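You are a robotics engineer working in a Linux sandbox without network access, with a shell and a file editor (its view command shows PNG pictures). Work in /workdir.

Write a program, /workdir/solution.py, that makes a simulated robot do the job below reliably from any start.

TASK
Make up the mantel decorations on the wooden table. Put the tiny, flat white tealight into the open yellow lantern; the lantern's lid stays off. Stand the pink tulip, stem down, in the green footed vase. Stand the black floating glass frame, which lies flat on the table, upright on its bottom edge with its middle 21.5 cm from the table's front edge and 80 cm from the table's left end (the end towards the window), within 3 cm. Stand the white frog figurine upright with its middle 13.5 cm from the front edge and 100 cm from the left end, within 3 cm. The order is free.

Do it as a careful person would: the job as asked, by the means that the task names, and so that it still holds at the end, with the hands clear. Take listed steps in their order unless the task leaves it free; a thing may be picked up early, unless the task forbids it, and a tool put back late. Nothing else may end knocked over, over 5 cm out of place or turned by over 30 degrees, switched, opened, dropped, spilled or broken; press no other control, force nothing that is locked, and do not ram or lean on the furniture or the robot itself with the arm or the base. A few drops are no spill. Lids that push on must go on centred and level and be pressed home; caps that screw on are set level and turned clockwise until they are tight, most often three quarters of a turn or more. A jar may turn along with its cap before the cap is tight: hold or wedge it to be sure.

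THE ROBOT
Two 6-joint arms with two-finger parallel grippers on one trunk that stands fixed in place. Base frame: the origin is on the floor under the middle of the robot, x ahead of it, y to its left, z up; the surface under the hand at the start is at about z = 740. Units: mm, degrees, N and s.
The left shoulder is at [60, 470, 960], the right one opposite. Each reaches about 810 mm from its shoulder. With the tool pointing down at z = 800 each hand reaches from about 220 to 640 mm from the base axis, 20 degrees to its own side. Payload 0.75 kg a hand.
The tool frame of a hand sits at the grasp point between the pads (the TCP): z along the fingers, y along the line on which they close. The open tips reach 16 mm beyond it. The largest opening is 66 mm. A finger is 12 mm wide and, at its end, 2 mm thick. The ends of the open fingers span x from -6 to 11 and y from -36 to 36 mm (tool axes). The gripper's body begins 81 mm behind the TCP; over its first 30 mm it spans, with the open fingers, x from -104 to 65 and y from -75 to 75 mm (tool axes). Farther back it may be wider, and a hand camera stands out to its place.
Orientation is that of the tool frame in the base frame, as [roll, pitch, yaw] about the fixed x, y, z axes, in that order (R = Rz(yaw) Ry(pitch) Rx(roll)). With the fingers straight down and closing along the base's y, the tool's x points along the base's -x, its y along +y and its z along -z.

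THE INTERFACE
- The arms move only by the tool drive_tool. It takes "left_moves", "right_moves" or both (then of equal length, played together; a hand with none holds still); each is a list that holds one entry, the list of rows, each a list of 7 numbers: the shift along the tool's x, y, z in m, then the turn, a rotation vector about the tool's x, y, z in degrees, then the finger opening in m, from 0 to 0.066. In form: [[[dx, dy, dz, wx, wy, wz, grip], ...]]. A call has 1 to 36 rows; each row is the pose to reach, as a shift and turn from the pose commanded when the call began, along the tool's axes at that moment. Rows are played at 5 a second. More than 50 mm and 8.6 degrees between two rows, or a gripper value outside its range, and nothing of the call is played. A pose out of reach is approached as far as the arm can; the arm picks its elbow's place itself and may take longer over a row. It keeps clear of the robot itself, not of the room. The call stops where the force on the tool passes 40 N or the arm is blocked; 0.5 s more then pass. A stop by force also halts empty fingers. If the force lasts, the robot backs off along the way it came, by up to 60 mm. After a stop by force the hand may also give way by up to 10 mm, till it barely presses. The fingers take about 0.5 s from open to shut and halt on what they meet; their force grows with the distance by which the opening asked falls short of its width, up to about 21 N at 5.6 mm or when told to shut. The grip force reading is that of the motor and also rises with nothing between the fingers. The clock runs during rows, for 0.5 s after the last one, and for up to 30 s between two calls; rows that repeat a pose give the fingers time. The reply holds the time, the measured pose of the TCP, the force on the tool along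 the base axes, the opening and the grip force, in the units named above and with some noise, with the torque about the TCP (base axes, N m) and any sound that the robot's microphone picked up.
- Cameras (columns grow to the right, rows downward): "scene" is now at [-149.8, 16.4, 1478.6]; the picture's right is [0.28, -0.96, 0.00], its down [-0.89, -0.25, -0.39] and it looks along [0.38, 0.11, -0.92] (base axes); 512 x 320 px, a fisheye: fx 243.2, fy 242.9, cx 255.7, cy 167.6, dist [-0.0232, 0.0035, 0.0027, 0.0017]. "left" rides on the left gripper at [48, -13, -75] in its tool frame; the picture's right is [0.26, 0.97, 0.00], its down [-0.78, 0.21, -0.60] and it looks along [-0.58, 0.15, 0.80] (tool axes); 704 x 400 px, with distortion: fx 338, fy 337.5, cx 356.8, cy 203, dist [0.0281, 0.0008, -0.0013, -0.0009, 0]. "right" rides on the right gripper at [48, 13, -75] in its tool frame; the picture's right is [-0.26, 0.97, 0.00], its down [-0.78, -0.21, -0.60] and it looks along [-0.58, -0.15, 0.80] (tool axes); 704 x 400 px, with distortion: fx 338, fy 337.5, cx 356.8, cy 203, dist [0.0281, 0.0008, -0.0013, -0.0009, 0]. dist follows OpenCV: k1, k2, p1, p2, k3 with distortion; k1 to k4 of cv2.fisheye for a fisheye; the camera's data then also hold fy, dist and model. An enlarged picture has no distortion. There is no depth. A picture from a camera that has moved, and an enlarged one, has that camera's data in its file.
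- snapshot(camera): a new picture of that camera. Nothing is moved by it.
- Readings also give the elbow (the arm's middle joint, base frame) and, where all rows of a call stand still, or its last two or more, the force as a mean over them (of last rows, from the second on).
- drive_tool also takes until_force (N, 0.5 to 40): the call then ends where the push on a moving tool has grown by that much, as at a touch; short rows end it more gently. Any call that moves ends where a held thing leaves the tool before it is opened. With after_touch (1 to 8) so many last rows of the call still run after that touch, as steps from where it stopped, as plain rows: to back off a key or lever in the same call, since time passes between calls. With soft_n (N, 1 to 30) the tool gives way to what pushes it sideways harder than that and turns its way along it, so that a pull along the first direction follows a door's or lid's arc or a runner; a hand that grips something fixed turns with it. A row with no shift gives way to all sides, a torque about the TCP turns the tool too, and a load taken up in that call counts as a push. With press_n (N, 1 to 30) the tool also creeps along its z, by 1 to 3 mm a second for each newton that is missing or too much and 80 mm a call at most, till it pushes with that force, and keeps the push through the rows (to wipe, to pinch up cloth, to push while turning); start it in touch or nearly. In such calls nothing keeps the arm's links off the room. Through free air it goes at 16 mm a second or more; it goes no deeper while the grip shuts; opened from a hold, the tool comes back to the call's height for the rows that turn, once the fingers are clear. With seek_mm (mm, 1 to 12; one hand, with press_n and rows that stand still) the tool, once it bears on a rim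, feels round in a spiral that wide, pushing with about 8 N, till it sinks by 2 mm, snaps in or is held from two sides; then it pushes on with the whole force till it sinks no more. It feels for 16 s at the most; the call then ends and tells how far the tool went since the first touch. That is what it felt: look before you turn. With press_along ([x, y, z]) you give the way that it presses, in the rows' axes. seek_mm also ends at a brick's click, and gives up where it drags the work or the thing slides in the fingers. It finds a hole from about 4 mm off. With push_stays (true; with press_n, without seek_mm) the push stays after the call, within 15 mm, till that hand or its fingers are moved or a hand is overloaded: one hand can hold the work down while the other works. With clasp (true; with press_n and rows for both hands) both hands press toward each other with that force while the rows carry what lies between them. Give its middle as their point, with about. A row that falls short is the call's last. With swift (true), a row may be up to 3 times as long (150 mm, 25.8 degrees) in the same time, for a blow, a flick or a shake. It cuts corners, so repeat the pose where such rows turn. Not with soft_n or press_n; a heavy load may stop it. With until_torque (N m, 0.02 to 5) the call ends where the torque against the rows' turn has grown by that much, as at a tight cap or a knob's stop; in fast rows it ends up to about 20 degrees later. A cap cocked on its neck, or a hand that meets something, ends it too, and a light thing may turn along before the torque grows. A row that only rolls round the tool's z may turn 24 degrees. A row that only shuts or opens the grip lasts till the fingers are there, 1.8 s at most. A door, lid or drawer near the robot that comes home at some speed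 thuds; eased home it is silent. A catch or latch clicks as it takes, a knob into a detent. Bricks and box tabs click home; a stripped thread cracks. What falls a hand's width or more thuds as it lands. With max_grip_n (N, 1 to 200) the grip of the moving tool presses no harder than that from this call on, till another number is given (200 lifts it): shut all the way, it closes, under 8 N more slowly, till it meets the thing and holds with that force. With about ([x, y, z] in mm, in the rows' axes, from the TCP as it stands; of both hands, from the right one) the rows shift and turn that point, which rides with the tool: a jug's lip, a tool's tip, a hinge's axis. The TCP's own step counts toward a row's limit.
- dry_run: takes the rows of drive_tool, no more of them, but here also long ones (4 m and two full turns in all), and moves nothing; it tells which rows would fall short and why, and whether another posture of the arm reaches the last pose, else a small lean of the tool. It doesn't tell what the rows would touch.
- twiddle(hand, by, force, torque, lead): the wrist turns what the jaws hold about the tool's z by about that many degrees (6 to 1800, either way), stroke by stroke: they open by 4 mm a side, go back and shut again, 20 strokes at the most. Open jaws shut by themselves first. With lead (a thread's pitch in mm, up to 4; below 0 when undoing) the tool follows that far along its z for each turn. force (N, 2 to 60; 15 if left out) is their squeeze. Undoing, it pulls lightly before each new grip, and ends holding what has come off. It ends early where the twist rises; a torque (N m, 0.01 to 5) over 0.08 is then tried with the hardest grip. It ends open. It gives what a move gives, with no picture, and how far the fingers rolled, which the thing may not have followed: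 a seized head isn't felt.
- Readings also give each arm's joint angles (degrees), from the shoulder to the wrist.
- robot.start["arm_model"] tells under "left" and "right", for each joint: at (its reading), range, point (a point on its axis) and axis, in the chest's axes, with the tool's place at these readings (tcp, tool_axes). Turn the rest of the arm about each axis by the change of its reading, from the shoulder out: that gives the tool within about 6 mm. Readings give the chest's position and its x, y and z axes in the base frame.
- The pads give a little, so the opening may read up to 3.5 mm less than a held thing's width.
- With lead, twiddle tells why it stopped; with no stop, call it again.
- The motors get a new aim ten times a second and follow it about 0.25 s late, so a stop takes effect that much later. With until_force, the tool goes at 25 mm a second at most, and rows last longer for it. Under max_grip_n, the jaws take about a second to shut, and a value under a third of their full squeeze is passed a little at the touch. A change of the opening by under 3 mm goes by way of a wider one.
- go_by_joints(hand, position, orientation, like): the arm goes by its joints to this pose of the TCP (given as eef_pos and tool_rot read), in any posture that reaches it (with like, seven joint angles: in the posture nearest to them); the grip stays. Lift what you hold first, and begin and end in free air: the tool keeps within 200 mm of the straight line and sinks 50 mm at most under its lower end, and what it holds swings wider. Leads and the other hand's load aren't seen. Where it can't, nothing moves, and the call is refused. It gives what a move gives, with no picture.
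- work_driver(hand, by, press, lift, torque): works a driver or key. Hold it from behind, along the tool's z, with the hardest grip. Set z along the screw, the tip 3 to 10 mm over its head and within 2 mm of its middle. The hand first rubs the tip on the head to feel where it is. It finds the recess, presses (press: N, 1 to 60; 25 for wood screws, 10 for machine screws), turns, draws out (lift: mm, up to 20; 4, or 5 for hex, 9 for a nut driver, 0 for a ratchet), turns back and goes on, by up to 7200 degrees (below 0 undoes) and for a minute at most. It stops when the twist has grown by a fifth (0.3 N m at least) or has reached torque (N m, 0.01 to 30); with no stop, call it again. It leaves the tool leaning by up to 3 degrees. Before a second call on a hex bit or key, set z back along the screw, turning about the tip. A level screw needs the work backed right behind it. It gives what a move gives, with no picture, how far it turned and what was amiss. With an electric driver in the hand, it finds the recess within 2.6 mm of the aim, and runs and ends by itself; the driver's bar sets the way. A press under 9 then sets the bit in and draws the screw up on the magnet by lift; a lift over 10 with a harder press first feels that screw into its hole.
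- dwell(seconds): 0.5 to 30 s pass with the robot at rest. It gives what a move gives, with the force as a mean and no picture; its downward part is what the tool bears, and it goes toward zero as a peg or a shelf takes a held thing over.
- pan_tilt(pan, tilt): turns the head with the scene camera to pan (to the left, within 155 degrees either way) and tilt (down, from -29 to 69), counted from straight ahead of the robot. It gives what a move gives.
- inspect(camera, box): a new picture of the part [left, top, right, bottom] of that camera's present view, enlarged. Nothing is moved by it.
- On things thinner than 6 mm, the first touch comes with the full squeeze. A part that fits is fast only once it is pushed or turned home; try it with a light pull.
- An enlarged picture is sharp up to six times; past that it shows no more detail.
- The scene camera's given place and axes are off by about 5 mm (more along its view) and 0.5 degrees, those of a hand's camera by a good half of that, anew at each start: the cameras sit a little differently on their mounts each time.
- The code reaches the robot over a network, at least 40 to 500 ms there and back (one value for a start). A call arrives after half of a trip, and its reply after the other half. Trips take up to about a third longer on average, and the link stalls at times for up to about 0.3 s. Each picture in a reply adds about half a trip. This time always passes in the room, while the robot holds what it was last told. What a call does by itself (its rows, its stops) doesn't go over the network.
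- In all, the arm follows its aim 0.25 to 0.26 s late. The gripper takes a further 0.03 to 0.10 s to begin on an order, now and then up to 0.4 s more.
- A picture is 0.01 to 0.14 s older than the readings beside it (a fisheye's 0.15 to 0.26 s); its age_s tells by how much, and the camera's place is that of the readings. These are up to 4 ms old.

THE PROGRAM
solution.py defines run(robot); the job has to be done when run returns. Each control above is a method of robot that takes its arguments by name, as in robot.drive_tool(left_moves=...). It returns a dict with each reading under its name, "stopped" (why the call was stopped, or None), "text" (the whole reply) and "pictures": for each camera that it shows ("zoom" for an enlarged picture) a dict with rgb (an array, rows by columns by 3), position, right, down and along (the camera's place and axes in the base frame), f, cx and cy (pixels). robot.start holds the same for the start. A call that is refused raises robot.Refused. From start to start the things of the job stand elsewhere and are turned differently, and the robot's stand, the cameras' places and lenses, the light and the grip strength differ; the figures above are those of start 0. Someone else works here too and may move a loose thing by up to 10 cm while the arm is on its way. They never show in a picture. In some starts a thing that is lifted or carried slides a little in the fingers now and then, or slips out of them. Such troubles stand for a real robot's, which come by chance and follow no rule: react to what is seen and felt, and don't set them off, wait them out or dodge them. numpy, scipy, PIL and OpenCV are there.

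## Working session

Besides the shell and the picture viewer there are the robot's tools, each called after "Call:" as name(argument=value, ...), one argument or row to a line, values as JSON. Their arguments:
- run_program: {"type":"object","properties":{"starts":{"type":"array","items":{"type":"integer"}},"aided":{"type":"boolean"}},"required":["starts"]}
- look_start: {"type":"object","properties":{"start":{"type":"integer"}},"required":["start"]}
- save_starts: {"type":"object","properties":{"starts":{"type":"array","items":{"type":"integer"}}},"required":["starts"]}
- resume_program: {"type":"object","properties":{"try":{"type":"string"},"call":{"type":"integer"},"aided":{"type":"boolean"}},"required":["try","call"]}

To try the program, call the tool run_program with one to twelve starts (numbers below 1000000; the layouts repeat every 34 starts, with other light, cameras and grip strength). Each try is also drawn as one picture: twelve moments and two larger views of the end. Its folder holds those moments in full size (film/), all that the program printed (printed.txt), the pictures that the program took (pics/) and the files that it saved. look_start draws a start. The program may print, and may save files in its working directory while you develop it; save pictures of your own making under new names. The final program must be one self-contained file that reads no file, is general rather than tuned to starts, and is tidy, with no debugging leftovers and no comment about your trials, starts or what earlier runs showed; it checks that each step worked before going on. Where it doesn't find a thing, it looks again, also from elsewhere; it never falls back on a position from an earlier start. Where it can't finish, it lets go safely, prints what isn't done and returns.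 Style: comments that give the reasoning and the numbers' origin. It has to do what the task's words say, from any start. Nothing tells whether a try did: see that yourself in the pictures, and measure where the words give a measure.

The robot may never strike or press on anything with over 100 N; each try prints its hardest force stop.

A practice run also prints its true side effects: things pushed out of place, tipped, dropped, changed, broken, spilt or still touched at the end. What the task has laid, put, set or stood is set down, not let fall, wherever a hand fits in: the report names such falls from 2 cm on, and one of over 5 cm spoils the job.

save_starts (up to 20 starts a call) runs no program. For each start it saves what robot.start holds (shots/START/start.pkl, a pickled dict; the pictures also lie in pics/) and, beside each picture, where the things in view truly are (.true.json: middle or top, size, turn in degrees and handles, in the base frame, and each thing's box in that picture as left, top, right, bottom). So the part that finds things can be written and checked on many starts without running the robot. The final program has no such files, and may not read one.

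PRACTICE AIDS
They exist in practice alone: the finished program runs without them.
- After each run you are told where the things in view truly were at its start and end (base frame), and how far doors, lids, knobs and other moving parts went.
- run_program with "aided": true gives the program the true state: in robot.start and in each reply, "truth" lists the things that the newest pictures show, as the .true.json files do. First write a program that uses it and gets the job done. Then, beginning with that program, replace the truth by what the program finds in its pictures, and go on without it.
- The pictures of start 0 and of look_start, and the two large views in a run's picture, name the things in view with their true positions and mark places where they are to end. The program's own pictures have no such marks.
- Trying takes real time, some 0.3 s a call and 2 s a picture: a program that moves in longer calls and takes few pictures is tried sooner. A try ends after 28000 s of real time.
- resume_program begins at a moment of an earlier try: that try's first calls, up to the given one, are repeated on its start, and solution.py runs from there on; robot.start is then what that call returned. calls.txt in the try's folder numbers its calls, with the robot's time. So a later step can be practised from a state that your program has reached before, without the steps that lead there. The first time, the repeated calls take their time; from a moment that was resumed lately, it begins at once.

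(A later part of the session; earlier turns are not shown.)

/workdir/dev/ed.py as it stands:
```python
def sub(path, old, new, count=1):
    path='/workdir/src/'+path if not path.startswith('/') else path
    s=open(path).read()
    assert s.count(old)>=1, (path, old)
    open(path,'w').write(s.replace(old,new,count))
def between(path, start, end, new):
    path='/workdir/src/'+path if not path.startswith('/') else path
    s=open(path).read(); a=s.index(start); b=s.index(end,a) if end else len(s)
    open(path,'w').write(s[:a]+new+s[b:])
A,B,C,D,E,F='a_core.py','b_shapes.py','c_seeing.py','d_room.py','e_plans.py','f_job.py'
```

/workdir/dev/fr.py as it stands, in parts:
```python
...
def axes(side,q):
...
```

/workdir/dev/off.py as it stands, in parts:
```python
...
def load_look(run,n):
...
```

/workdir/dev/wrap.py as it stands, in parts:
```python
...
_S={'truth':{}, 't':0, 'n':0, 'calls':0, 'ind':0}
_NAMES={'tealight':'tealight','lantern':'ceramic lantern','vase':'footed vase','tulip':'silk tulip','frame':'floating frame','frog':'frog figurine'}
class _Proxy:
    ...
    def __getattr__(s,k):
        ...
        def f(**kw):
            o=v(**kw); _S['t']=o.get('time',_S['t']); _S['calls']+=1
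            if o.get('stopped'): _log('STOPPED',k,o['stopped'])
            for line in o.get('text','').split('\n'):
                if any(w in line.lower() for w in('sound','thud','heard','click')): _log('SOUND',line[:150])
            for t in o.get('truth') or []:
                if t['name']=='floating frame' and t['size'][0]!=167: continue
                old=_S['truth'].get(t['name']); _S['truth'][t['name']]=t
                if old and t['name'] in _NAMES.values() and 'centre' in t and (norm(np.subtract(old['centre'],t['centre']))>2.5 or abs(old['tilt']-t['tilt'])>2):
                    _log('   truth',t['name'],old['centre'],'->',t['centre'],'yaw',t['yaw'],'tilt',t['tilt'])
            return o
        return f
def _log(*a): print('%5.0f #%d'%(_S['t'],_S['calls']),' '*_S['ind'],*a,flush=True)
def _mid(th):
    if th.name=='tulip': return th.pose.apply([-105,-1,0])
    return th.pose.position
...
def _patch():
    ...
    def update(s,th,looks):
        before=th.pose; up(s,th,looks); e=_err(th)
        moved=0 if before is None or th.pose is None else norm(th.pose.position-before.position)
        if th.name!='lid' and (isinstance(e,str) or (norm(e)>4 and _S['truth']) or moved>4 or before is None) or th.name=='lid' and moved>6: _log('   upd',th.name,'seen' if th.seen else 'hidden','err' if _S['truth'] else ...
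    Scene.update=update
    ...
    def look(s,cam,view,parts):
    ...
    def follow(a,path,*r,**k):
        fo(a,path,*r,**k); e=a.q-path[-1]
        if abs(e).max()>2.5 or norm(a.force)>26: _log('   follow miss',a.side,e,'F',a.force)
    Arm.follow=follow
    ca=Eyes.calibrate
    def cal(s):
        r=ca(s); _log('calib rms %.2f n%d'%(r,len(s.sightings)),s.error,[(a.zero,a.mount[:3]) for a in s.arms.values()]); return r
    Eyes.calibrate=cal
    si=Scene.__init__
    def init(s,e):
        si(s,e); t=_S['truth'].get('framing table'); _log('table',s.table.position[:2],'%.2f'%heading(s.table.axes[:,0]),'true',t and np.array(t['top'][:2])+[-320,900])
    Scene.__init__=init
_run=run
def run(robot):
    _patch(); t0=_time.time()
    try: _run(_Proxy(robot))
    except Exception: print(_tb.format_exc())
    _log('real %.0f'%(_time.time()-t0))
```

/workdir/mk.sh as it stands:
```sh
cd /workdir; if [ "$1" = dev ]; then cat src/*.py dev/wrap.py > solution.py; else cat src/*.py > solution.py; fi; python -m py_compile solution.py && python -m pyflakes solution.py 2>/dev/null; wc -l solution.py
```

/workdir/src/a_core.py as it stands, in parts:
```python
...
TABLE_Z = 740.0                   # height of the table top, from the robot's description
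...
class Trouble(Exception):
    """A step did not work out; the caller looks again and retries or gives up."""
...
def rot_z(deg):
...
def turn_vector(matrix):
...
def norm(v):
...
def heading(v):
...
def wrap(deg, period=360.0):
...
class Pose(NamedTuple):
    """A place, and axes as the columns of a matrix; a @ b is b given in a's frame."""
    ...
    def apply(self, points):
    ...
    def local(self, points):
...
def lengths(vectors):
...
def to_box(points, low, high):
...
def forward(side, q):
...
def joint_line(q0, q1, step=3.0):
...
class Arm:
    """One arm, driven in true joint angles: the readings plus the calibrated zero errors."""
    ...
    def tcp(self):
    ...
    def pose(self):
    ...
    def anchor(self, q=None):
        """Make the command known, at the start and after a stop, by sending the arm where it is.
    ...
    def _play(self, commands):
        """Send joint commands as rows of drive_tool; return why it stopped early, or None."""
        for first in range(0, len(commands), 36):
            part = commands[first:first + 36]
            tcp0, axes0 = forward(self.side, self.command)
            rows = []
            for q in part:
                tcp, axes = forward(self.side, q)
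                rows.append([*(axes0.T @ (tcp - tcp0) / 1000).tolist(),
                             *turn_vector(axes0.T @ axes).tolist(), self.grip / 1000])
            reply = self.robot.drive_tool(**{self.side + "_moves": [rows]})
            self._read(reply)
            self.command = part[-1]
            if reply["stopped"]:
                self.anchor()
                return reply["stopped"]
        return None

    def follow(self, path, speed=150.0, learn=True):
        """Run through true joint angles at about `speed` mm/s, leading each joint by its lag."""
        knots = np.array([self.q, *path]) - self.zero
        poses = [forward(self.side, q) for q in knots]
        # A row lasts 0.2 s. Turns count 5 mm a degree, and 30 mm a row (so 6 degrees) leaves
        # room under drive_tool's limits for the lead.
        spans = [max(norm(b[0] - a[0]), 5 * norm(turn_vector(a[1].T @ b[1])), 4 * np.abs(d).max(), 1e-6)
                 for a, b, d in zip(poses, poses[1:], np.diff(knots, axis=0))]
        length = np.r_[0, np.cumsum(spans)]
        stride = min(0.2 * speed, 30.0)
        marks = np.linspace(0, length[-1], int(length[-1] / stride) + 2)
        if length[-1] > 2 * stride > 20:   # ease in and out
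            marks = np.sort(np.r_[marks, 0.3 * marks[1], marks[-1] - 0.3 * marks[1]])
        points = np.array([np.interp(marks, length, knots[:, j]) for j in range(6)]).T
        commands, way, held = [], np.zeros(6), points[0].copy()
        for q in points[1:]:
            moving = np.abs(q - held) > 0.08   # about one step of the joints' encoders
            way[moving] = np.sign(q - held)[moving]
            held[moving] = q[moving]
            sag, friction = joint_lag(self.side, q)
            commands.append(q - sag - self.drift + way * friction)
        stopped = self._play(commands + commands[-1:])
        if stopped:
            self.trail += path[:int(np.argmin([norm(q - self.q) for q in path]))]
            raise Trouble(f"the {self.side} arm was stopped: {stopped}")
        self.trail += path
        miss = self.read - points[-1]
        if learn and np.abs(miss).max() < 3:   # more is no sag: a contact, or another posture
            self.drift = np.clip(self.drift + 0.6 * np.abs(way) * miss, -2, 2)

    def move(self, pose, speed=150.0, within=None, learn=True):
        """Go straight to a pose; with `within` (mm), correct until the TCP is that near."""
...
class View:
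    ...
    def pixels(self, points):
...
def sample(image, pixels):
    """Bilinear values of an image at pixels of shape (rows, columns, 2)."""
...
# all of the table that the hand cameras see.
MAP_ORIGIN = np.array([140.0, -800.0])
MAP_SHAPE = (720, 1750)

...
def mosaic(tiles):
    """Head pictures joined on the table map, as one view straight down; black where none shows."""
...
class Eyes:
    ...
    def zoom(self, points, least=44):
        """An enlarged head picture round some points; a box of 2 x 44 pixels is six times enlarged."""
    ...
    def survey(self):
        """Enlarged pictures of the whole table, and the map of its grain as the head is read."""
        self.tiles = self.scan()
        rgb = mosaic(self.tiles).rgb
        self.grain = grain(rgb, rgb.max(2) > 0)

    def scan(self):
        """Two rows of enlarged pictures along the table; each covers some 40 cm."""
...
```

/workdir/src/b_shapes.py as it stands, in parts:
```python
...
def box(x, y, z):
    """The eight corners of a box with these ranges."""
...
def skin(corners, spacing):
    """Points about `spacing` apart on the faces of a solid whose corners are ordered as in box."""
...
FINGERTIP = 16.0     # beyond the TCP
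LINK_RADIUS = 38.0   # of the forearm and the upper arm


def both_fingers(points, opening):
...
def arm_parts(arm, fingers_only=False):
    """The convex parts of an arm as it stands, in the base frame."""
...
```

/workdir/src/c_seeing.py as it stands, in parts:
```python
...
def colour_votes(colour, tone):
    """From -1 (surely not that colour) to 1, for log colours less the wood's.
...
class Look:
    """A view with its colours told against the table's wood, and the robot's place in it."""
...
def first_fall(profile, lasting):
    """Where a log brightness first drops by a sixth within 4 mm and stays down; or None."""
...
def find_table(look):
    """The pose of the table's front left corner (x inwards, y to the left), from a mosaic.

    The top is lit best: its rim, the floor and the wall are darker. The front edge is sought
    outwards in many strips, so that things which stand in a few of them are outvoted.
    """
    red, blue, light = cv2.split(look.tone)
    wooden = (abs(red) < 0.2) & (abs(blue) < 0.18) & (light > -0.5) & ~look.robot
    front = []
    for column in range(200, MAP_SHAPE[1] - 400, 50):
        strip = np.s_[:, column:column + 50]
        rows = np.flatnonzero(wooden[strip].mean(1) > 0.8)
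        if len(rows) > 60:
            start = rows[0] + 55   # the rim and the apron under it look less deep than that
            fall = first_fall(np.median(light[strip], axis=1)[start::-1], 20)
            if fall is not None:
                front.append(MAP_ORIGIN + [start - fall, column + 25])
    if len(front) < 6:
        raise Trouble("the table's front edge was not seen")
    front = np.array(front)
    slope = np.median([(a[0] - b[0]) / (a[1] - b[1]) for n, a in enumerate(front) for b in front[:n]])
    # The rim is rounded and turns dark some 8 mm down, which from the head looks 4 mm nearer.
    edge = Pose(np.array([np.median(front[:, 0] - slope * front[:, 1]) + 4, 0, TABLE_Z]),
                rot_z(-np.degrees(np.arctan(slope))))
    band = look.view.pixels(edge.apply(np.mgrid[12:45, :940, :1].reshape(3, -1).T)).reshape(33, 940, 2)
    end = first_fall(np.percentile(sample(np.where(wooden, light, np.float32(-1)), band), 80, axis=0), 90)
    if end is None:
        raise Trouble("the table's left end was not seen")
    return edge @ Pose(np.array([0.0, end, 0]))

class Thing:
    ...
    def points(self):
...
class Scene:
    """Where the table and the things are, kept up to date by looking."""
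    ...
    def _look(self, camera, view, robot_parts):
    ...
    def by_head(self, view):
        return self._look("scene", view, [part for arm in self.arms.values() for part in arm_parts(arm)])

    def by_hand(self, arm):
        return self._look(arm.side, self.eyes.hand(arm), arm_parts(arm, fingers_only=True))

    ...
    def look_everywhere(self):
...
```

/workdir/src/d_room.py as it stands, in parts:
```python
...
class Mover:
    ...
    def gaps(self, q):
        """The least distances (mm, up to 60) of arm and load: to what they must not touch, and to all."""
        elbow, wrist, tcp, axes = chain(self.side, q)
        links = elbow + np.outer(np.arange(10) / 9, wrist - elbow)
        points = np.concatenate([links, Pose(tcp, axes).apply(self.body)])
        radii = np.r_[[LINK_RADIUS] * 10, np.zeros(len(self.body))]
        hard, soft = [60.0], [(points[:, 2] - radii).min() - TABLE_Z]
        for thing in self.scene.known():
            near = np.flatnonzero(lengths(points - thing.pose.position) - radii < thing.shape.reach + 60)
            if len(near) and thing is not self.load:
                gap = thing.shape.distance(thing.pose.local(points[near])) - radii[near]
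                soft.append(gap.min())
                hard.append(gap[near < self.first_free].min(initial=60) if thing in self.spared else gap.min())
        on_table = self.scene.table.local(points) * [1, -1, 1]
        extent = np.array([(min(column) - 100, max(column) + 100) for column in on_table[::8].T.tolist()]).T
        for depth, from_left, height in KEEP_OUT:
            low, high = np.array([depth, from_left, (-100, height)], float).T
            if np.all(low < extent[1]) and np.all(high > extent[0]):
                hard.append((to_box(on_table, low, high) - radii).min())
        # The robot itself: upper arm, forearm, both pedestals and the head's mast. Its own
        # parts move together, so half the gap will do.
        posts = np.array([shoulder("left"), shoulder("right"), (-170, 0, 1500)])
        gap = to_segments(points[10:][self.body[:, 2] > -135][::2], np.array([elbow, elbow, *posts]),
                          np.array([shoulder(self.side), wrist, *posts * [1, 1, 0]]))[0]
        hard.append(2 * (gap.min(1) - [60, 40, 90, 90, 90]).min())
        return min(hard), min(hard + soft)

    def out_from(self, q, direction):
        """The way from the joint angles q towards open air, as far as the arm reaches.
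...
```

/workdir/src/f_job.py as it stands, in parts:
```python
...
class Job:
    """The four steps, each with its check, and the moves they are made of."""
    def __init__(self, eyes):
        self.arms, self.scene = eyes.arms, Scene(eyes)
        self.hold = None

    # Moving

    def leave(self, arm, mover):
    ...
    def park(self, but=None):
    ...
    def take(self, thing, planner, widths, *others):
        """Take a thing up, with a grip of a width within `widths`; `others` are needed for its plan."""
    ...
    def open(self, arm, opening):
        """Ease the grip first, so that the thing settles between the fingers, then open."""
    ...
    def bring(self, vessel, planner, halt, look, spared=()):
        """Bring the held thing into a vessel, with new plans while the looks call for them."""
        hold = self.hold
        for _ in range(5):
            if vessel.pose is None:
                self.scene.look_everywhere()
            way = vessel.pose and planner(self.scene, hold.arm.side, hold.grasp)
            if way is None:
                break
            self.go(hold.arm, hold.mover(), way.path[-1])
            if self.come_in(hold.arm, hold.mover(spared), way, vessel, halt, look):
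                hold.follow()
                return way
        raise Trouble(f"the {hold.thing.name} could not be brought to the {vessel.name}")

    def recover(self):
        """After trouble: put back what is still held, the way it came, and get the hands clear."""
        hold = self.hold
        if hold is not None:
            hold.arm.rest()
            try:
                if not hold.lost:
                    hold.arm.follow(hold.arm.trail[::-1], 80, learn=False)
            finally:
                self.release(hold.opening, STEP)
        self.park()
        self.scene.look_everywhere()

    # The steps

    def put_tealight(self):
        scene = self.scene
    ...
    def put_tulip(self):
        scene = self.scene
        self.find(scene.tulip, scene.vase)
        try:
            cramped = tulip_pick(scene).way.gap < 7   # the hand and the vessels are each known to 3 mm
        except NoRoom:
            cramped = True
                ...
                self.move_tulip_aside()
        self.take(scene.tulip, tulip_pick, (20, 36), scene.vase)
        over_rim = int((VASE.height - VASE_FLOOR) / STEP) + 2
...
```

View /workdir/pics/a.png

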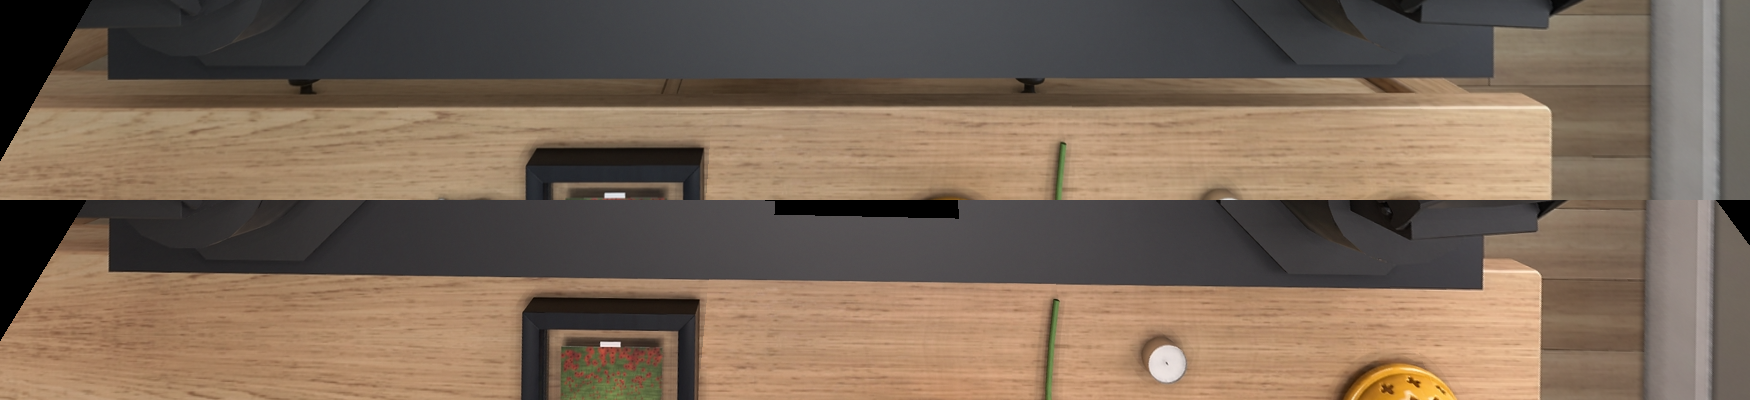

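```bash
cd /workdir && python - <<'EOF'
exec(open('/workdir/dev/ed.py').read())
sub(B,'''LINK_RADIUS = 38.0   # of the forearm and the upper arm
''','''LINK_RADIUS = 38.0   # of the forearm and the upper arm
PLATE = np.array([(-200.0, -610, 600), (178, 610, 830)])   # the robot's base plate, in the base frame
''')
sub(C,'''        return self._look("scene", view, [part for arm in self.arms.values() for part in arm_parts(arm)])''',
'''        parts = [part for arm in self.arms.values() for part in arm_parts(arm)]
        return self._look("scene", view, parts + [box(*PLATE.T)])''')
sub(C,'''arm_parts(arm, fingers_only=True))''','''arm_parts(arm, fingers_only=True) + [skin(box(*PLATE.T), 60)])''')
between(C,'''    The top is lit best''','''    front = np.array(front)''','''    The top is lit best: its rim, the floor and the wall are darker. The front edge is sought
    outwards in many strips, so that things which stand in a few of them are outvoted. Where
    the table stands close, the robot's plate hides all of it but the ends.
    """
    red, blue, light = cv2.split(look.tone)
    hidden = cv2.dilate((look.robot | look.blank).astype(np.uint8), np.ones((7, 7))) > 0
    wooden = (abs(red) < 0.2) & (abs(blue) < 0.18) & (light > -0.5) & ~hidden
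    front = []
    for column in range(0, MAP_SHAPE[1] - 100, 20):
        strip = np.s_[:, column:column + 20]
        rows = np.flatnonzero(wooden[strip].mean(1) > 0.8)
        if len(rows) > 60:
            start = rows[0] + 90   # the rim and the apron under it look less deep than that
            fall = first_fall(np.median(light[strip], axis=1)[start::-1], 20)
            if fall is not None and not hidden[strip][start - fall - 3:start].any():
                front.append(MAP_ORIGIN + [start - fall, column + 10])
    if len(front) < 6:
        raise Trouble("the table's front edge was not seen")
''')
sub(A,'''MAP_ORIGIN = np.array([140.0, -800.0])
MAP_SHAPE = (720, 1750)''','''MAP_ORIGIN = np.array([140.0, -950.0])
MAP_SHAPE = (720, 1900)''')
sub(A,"        self.tiles = self.scan()","        self.tiles = [self.zoom([260, -800, TABLE_Z], 50)] + self.scan()")
sub(D,'''        hard.append(2 * (gap.min(1) - [60, 40, 90, 90, 90]).min())
''','''        hard.append(2 * (gap.min(1) - [60, 40, 90, 90, 90]).min())
        # The robot guards its plate by its readings, which are up to 10 mm off there.
        hard.append((to_box(points, *PLATE) - radii).min() - 10)
''')
sub(A,'''        miss = self.read - points[-1]
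        if learn''','''        miss = self.read - points[-1]
        if norm(self.tcp - forward(self.side, path[-1])[0]) > 22:   # twice the worst sag
            self.anchor()
            raise Trouble(f"the {self.side} arm fell short of its aim")
        if learn''')
sub(A,'''        commands, way, held = [], np.zeros(6), points[0].copy()''','''        commands, way, held = [], np.zeros(6), points[0].copy()''')
sub(A,'''        for first in range(0, len(commands), 36):
''','''        ends = [forward(self.side, q) for q in (self.command, commands[0])]
        if norm(ends[0][0] - ends[1][0]) > 40 or norm(turn_vector(ends[0][1].T @ ends[1][1])) > 7.5:
            commands = joint_line(self.command, commands[0], 2.0) + commands[1:]   # too long for one row
        for first in range(0, len(commands), 36):
''')
sub(F,'(20, 36)','(10, 36)')
between(F,'''        self.scene.look_everywhere()
        for last in''','''def run(robot)''','''        self.scene.look_everywhere()
        for tries in (3, 2, 1, 0):
            self.worked = False
            left = [name for name, step in steps.items() if not self.see_to(name, *step, tries)]
            if not self.worked:
                break
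        self.park()
        return left

    def see_to(self, name, done, do, tries):
        """Do a step until its check passes, that many times at the most."""
        for attempt in range(tries + 1):
            try:
                if done():
                    return True
                if attempt < tries:
                    self.worked = True
                    do()
            except Trouble as trouble:
                print(f"Putting {name}: {trouble}.")
                self.worked = True
                self.recover()
        return False


''')
sub(F,'''        self.hold = None

    # Moving''','''        self.hold = None
        self.worked = False   # whether a hand was at work in this round

    # Moving''')
W='/workdir/dev/wrap.py'
sub(W,"t['size'][0]!=167","t['centre'][0]>575 and t['centre'][2]==854 and t['yaw']==78")
sub(W,"*a,flush=True)","*a,flush=True,file=_LOG)")
sub(W,"_NAMES=","_LOG=open('log.txt','w')\n_NAMES=")
sub(W,"(norm(np.subtract(old['centre'],t['centre']))>2.5 or abs(old['tilt']-t['tilt'])>2):","(norm(np.subtract(old['centre'],t['centre']))>2.5 or abs(old['tilt']-t['tilt'])>2) and not (_S.get('job') and _S['job'].hold and _NAMES[_S['job'].hold.thing.name]==t['name']):")
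sub(W,"'F',a.force)\n    Arm.follow","'F',a.force,'q',np.round(a.q))\n        h=_S.get('job') and _S['job'].hold\n        if h and h.arm is a:\n            t=_S['truth'].get(_NAMES[h.thing.name])\n            if t:\n                l=a.pose.local(t['centre']); o=_S.get('held')\n                if o is None or o[0] is not h or norm(l-o[1])>3: _log('   held',h.thing.name,'in tool',l,'tilt',t['tilt'],'w',a.width,'z',round(a.tcp[2])); _S['held']=(h,l)\n    Arm.follow")
sub(W,"    si=Scene.__init__","    ji=Job.__init__\n    def jinit(s,e): ji(s,e); _S['job']=s\n    Job.__init__=jinit\n    si=Scene.__init__")
sub(W,"(norm(e)>4 and _S['truth'])","(_S['truth'] and norm(e-_S.setdefault('e'+th.name,e))>3.5)")
sub(W,"    _log('real %.0f'%(_time.time()-t0))","    _log('real %.0f'%(_time.time()-t0)); _LOG.close()")
sub(W,"if th.name=='tulip': return th.pose.apply([-105,-1,0])","if th.name=='tulip': return th.pose.apply([-105,-1,0])")
EOF
sh mk.sh dev; cat > /tmp/v.py <<'EOF'
exec(open('/workdir/dev/off.py').read())
MAP_ORIGIN[1]=-800; MAP_SHAPE=(720,1750)
for r in ('013_start0','013_start3'):
    d=load_look(r,50); l=Look(d['view'],None,d['parts']+[box(*PLATE.T)])
    try: t=find_table(l); print(t.position,heading(t.axes[:,0]))
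    except Trouble as e: print(e)
EOF
python /tmp/v.py; (python dev/plan_all.py 1 3 10 19 > /tmp/p1.txt 2>&1 &  python dev/plan_all.py 18 20 30 32 > /tmp/p2.txt 2>&1; wait); cat /tmp/p1.txt /tmp/p2.txt | cut -c1-130 | grep -v 'put gap\|out gap'
```

```text
1996 solution.py
[249.2 751.  740. ] 0.08185105790915614
[292.8 555.9 740. ] -1.1626077005140056
START 1
  teal left 2.5s gap 15 m 14 tilt 20 hd 75 xh 75 z 760 n12 q [42, 20, 135, -30, 38, -37]
  tulip left 4.2s gap 16 m 13 tilt 20 hd 0 xh -0 z 760 n12 q [25, 30, 114, -26, 19, -132]
  frame right 0.4s gap 18 m 17 tilt 0 hd 45 xh -90 z 775 n5 q [40, 48, 71, 0, 61, -50]
       carry m 16 yaw -90 zmax 966 q [73, 43, 83, -100, 77, 37] min|q5| 43 route 46
  frog right 0.1s gap 18 m 17 tilt 0 hd 5 xh -90 z 816 n6 q [6, 10, 130, 0, 40, -84]
       carry m 17 yaw 0 zmax 831 q [45, 22, 106, 0, 52, -45] min|q5| 40 route 44
START 3
  teal left 1.9s gap 18 m 16 tilt 10 hd 45 xh -135 z 760 n9 q [33, 14, 144, -28, 21, 103]
  STEM 3.6s left [-169.5   -5.8    9.9] gap 18 m 17 tilt 0 hd 144 xh -180 z 756 n11 q [42, 23, 127, 0, 31, 42]
    lay [285. 450. 755.] 90 gap 18 m 8 tilt 0 hd -133 xh -90 z 756 n5 q [39, 20, 132, 0, 28, 129]
  tulip left 4.2s gap 18 m 17 tilt 0 hd 173 xh -90 z 760 n7 q [5, 12, 147, 0, 20, 95]
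  frame right 0.2s gap 18 m 17 tilt 0 hd -162 xh -90 z 775 n5 q [36, 42, 82, 0, 56, -54]
       carry m 16 yaw -90 zmax 966 q [71, 36, 97, -103, 77, 44] min|q5| 37 route 43
  frog right 0.1s gap 18 m 17 tilt 0 hd 9 xh -90 z 816 n11 q [9, 23, 109, 0, 49, -81]
       carry m 17 yaw 0 zmax 831 q [39, 17, 114, 0, 49, -51] min|q5| 48 route 43
START 10
  teal left 0.7s gap 18 m 17 tilt 0 hd -171 xh -150 z 759 n7 q [-11, 12, 148, 0, 20, 19]
  STEM 3.3s left [-169.5   -5.8    9.9] gap 17 m 17 tilt 0 hd -28 xh -180 z 756 n13 q [25, 17, 139, 0, 24, 25]
    lay [245. 750. 755.] -150 gap 18 m 10 tilt 0 hd 139 xh 30 z 756 n5 q [-48, 44, 82, 0, 54, 162]
  tulip left 4.3s gap 18 m 16 tilt 0 hd -112 xh 30 z 760 n6 q [-57, 23, 124, 0, 33, 153]
  frame right 0.4s gap 18 m 17 tilt 0 hd -114 xh -90 z 775 n5 q [44, 55, 57, 0, 68, -46]
       carry m 16 yaw -90 zmax 966 q [75, 51, 66, -97, 77, 28] min|q5| 48 route 50
  frog right 0.1s gap 18 m 17 tilt 0 hd 40 xh -90 z 816 n6 q [40, 10, 130, 0, 40, -50]
       carry m 17 yaw 0 zmax 831 q [49, 28, 96, 0, 56, -41] min|q5| 40 route 31
START 19
  teal left 1.2s gap 14 m 12 tilt 0 hd 148 xh 15 z 759 n8 q [30, 11, 150, 0, 19, -135]
  tulip left 1.4s gap 16 m 14 tilt 20 hd 0 xh 0 z 760 n9 q [32, 33, 109, -26, 24, -126]
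  frame right 3.9s gap 18 m 17 tilt 0 hd -162 xh -90 z 775 n5 q [36, 42, 82, 0, 56, -54]
       carry m 12 yaw -75 zmax 966 q [68, 29, 110, -120, 67, 56] min|q5| 37 route 43
  frog right 0.1s gap 18 m 17 tilt 0 hd 7 xh -90 z 816 n6 q [10, 19, 116, 0, 46, -80]
       carry m 17 yaw 0 zmax 831 q [39, 17, 114, 0, 49, -51] min|q5| 46 route 43
START 18
  teal left 1.0s gap 18 m 17 tilt 0 hd 164 xh -165 z 759 n9 q [21, 14, 144, 0, 22, 36]
  tulip left 2.2s gap 16 m 11 tilt 25 hd -35 xh 5 z 764 n11 q [18, 28, 119, -141, -12, -17]
  frame right 0.3s gap 18 m 17 tilt 0 hd 45 xh -90 z 775 n5 q [40, 48, 71, 0, 61, -50]
       carry m 16 yaw -90 zmax 966 q [73, 43, 83, -100, 77, 37] min|q5| 43 route 46
  frog right 0.1s gap 18 m 17 tilt 0 hd -173 xh -90 z 816 n6 q [11, -3, 148, 0, 35, -79]
       carry m 17 yaw 0 zmax 831 q [45, 22, 106, 0, 52, -45] min|q5| 35 route 42
START 20
  teal left 1.0s gap 14 m 11 tilt 0 hd 179 xh 30 z 759 n11 q [1, 10, 152, 0, 18, -149]
  tulip left 1.8s gap 16 m 14 tilt 20 hd 0 xh -0 z 760 n9 q [25, 30, 114, -26, 19, -132]
  frame right 0.9s gap 18 m 17 tilt 10 hd 90 xh -90 z 776 n5 q [37, 44, 80, 10, 51, -59]
       carry m 16 yaw -90 zmax 966 q [72, 37, 94, -109, 69, 45] min|q5| 29 route 53
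  frog right 0.1s gap 18 m 17 tilt 0 hd -163 xh -90 z 816 n6 q [15, 4, 139, 0, 37, -75]
       carry m 17 yaw 0 zmax 831 q [45, 22, 106, 0, 52, -45] min|q5| 37 route 40
START 30
  teal left 2.1s gap 18 m 16 tilt 10 hd 30 xh -150 z 760 n15 q [55, 27, 118, -17, 36, 99]
  STEM 3.3s left [-169.5   -5.8    9.9] gap 18 m 17 tilt 0 hd 144 xh -180 z 756 n10 q [42, 23, 127, 0, 31, 42]
    lay [365.   0. 755.] -60 gap 13 m 10 tilt 0 hd 1 xh 120 z 756 n12 q [57, 30, 111, 0, 39, -3]
  tulip left 4.0s gap 18 m 17 tilt 0 hd -78 xh 120 z 760 n10 q [57, 57, 56, 0, 67, -3]
  frame right 0.2s gap 18 m 17 tilt 0 hd -162 xh -90 z 775 n5 q [36, 42, 82, 0, 56, -54]
       carry m 16 yaw -90 zmax 966 q [71, 36, 97, -103, 77, 44] min|q5| 37 route 43
  frog right 0.1s gap 18 m 17 tilt 0 hd -4 xh -90 z 816 n6 q [-5, 5, 137, 0, 38, -95]
       carry m 17 yaw 0 zmax 831 q [39, 17, 114, 0, 49, -51] min|q5| 38 route 50
START 32
  teal left 2.3s gap 18 m 12 tilt 20 hd -60 xh -60 z 760 n16 q [44, 22, 130, 35, 10, 131]
  STEM 4.5s left [-209.4   -1.5   12. ] gap 11 m 10 tilt 0 hd 119 xh -180 z 756 n9 q [46, 19, 134, 0, 27, 46]
    lay [405. 500. 755.] 90 gap 17 m 12 tilt 0 hd -114 xh -90 z 756 n12 q [27, 30, 111, 0, 39, 117]
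  tulip left 5.6s gap 18 m 17 tilt 0 hd -176 xh 90 z 760 n8 q [-5, 24, 122, 0, 34, -95]
  frame right 0.3s gap 18 m 17 tilt 0 hd -162 xh -90 z 775 n5 q [36, 42, 82, 0, 56, -54]
       carry m 16 yaw -90 zmax 966 q [71, 36, 97, -103, 77, 44] min|q5| 37 route 43
  frog right 0.1s gap 18 m 17 tilt 0 hd 178 xh -90 z 816 n6 q [-1, 15, 122, 0, 43, -91]
       carry m 17 yaw 0 zmax 831 q [39, 17, 114, 0, 49, -51] min|q5| 43 route 48
```

```bash
cd /workdir && python - <<'EOF'
exec(open('/workdir/dev/ed.py').read())
between(C,'def first_fall','class Thing:','''def first_step(view, tone, start, length, width):
    """How far from a pose, along its x, the tone first steps all across a width (y); and how sharply.

    The step is taken over 4 mm and averaged across the width, so grain and single things count
    little: they stay under 0.06, while the table's edges reach 0.2. Hidden pixels are NaN.
    """
    grid = np.mgrid[:length, :width:3, :1].reshape(3, -1).T
    strip = sample(tone, view.pixels(start.apply(grid)).reshape(length, -1, 2))
    steps = np.ma.masked_invalid(np.clip((strip[:-4] - strip[4:]) * [2, 2, 1], -0.3, 0.3))
    size = lengths(steps.mean(1).filled(0)) * (steps[..., 0].count(1) > 25)
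    if size.max() < 0.11:
        return None, 0
    rows = np.flatnonzero(size > 0.11)[0] + np.arange(-1, 6)
    weights = size.take(rows, mode="clip") ** 2
    return rows @ weights / weights.sum() + 2, weights.sum()


def find_table(look):
    """The pose of the table's front left corner (x inwards, y to the left), from a mosaic.

    Both edges are sought outwards from the middle of the top. Where the table stands close,
    the robot's plate hides all of the front edge but its ends.
    """
    vessels = np.maximum(colour_votes("yellow", look.tone), colour_votes("green", look.tone)) > 0
    hidden = cv2.dilate((look.robot | look.blank | vessels).astype(np.uint8), np.ones((5, 5))) > 0
    tone = np.where(hidden[..., None], np.float32("nan"), look.tone)
    middle = Pose(np.array([500, 400, TABLE_Z]), rot_z(90))
    to_end, _ = first_step(look.view, tone, middle, 540, 170)
    if to_end is None:
        raise Trouble("the table's left end was not seen")
    end = middle.apply([to_end, 85, 0])
    # The table stands square to the robot, but the calibration may turn the map by a degree.
    starts = [Pose(end, rot_z(180 + yaw)) @ Pose(np.array([0, 8.0, 0])) for yaw in np.arange(-2, 2.01, 0.1)]
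    start, to_front, _ = max(((start, *first_step(look.view, tone, start, 260, 1700)) for start in starts),
                             key=lambda found: found[2])
    if to_front is None:
        raise Trouble("the table's front edge was not seen")
    # The rim is rounded and turns dark some 8 mm down, which from the head looks 5 mm nearer.
    return start @ Pose(np.array([to_front - 5, -8, 0]), rot_z(180))


''')
EOF
cat > /tmp/v.py <<'EOF'
exec(open('/workdir/dev/off.py').read())
import time
for r in ('013_start0','013_start3'):
    d=load_look(r,50); l=Look(d['view'],None,d['parts']+[box(*PLATE.T)]); t0=time.time()
    try: t=find_table(l); print(t.position,heading(t.axes[:,0]),time.time()-t0)
    except Trouble as e: print(e)
EOF
python /tmp/v.py; sh mk.sh dev
```

```text
[250.3 410.6 740. ] 0.09999999999997974 2.548842191696167
[237.4 742.  740. ] -1.0999999999999965 2.5899224281311035
1995 solution.py
```

```bash
cd /workdir && python - <<'EOF'
exec(open('/workdir/dev/ed.py').read())
between(C,'def first_step','class Thing:','''def first_step(look, hidden, start, length, width):
    """How far from a pose, along its x, the tone first steps all across a width (y); and how sharply.

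    The step is taken over 4 mm and averaged across what shows of the width, 21 cm at the least.
    So grain and single things stay under 0.07, while the table's edges reach 0.2.
    """
    grid = np.mgrid[:length, :width:3, :1].reshape(3, -1).T
    pixels = look.view.pixels(start.apply(grid)).reshape(length, -1, 2)
    strip, shown = sample(look.tone, pixels), sample(np.float32(~hidden), pixels) > 0.99
    both = shown[:-4] & shown[4:]
    steps = np.clip((strip[:-4] - strip[4:]) * [2, 2, 1], -0.3, 0.3) * both[..., None]
    size = lengths(steps.sum(1)) / np.maximum(both.sum(1), 70)
    if size.max() < 0.11:
        return None, 0
    rows = np.flatnonzero(size > 0.11)[0] + np.arange(-1, 6)
    weights = size.take(rows, mode="clip") ** 2
    return rows @ weights / weights.sum() + 2, weights.sum()


def find_table(look):
    """The pose of the table's front left corner (x inwards, y to the left), from a mosaic.

    Both edges are sought outwards from the middle of the top. Beyond the front edge lies the
    darker wood of the rim; where the table stands close, the robot's plate hides all but its ends.
    """
    def grown(mask):
        return cv2.dilate(np.uint8(mask | look.robot | look.blank), np.ones((5, 5))) > 0

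    middle = Pose(np.array([540, 400, TABLE_Z]), rot_z(90))
    vessels = np.maximum(colour_votes("yellow", look.tone), colour_votes("green", look.tone)) > 0
    to_end, _ = first_step(look, grown(vessels), middle, 540, 220)
    if to_end is None:
        raise Trouble("the table's left end was not seen")
    end = middle.apply([to_end, 110, 0])
    red, blue, _ = cv2.split(look.tone)
    not_wood = grown((red < -0.13) | (red > 0.3) | (blue < -0.16) | (blue > 0.4))
    # The table stands square to the robot, but the calibration may turn the map by a degree.
    starts = [Pose(end, rot_z(180 + yaw)) @ Pose(np.array([0, 8.0, 0])) for yaw in np.arange(-2, 2.01, 0.1)]
    start, to_front, _ = max(((start, *first_step(look, not_wood, start, 270, 1700)) for start in starts),
                             key=lambda found: found[2])
    if to_front is None:
        raise Trouble("the table's front edge was not seen")
    # The rim is rounded and turns dark some 8 mm down, which from the head looks 5 mm nearer.
    return start @ Pose(np.array([to_front - 5, -8, 0]), rot_z(180))


''')
EOF
python /tmp/v.py; sh mk.sh dev
```

```text
[249.7 750.9 740. ] 0.09999999999997974 1.8835148811340332
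the table's front edge was not seen
2000 solution.py
```

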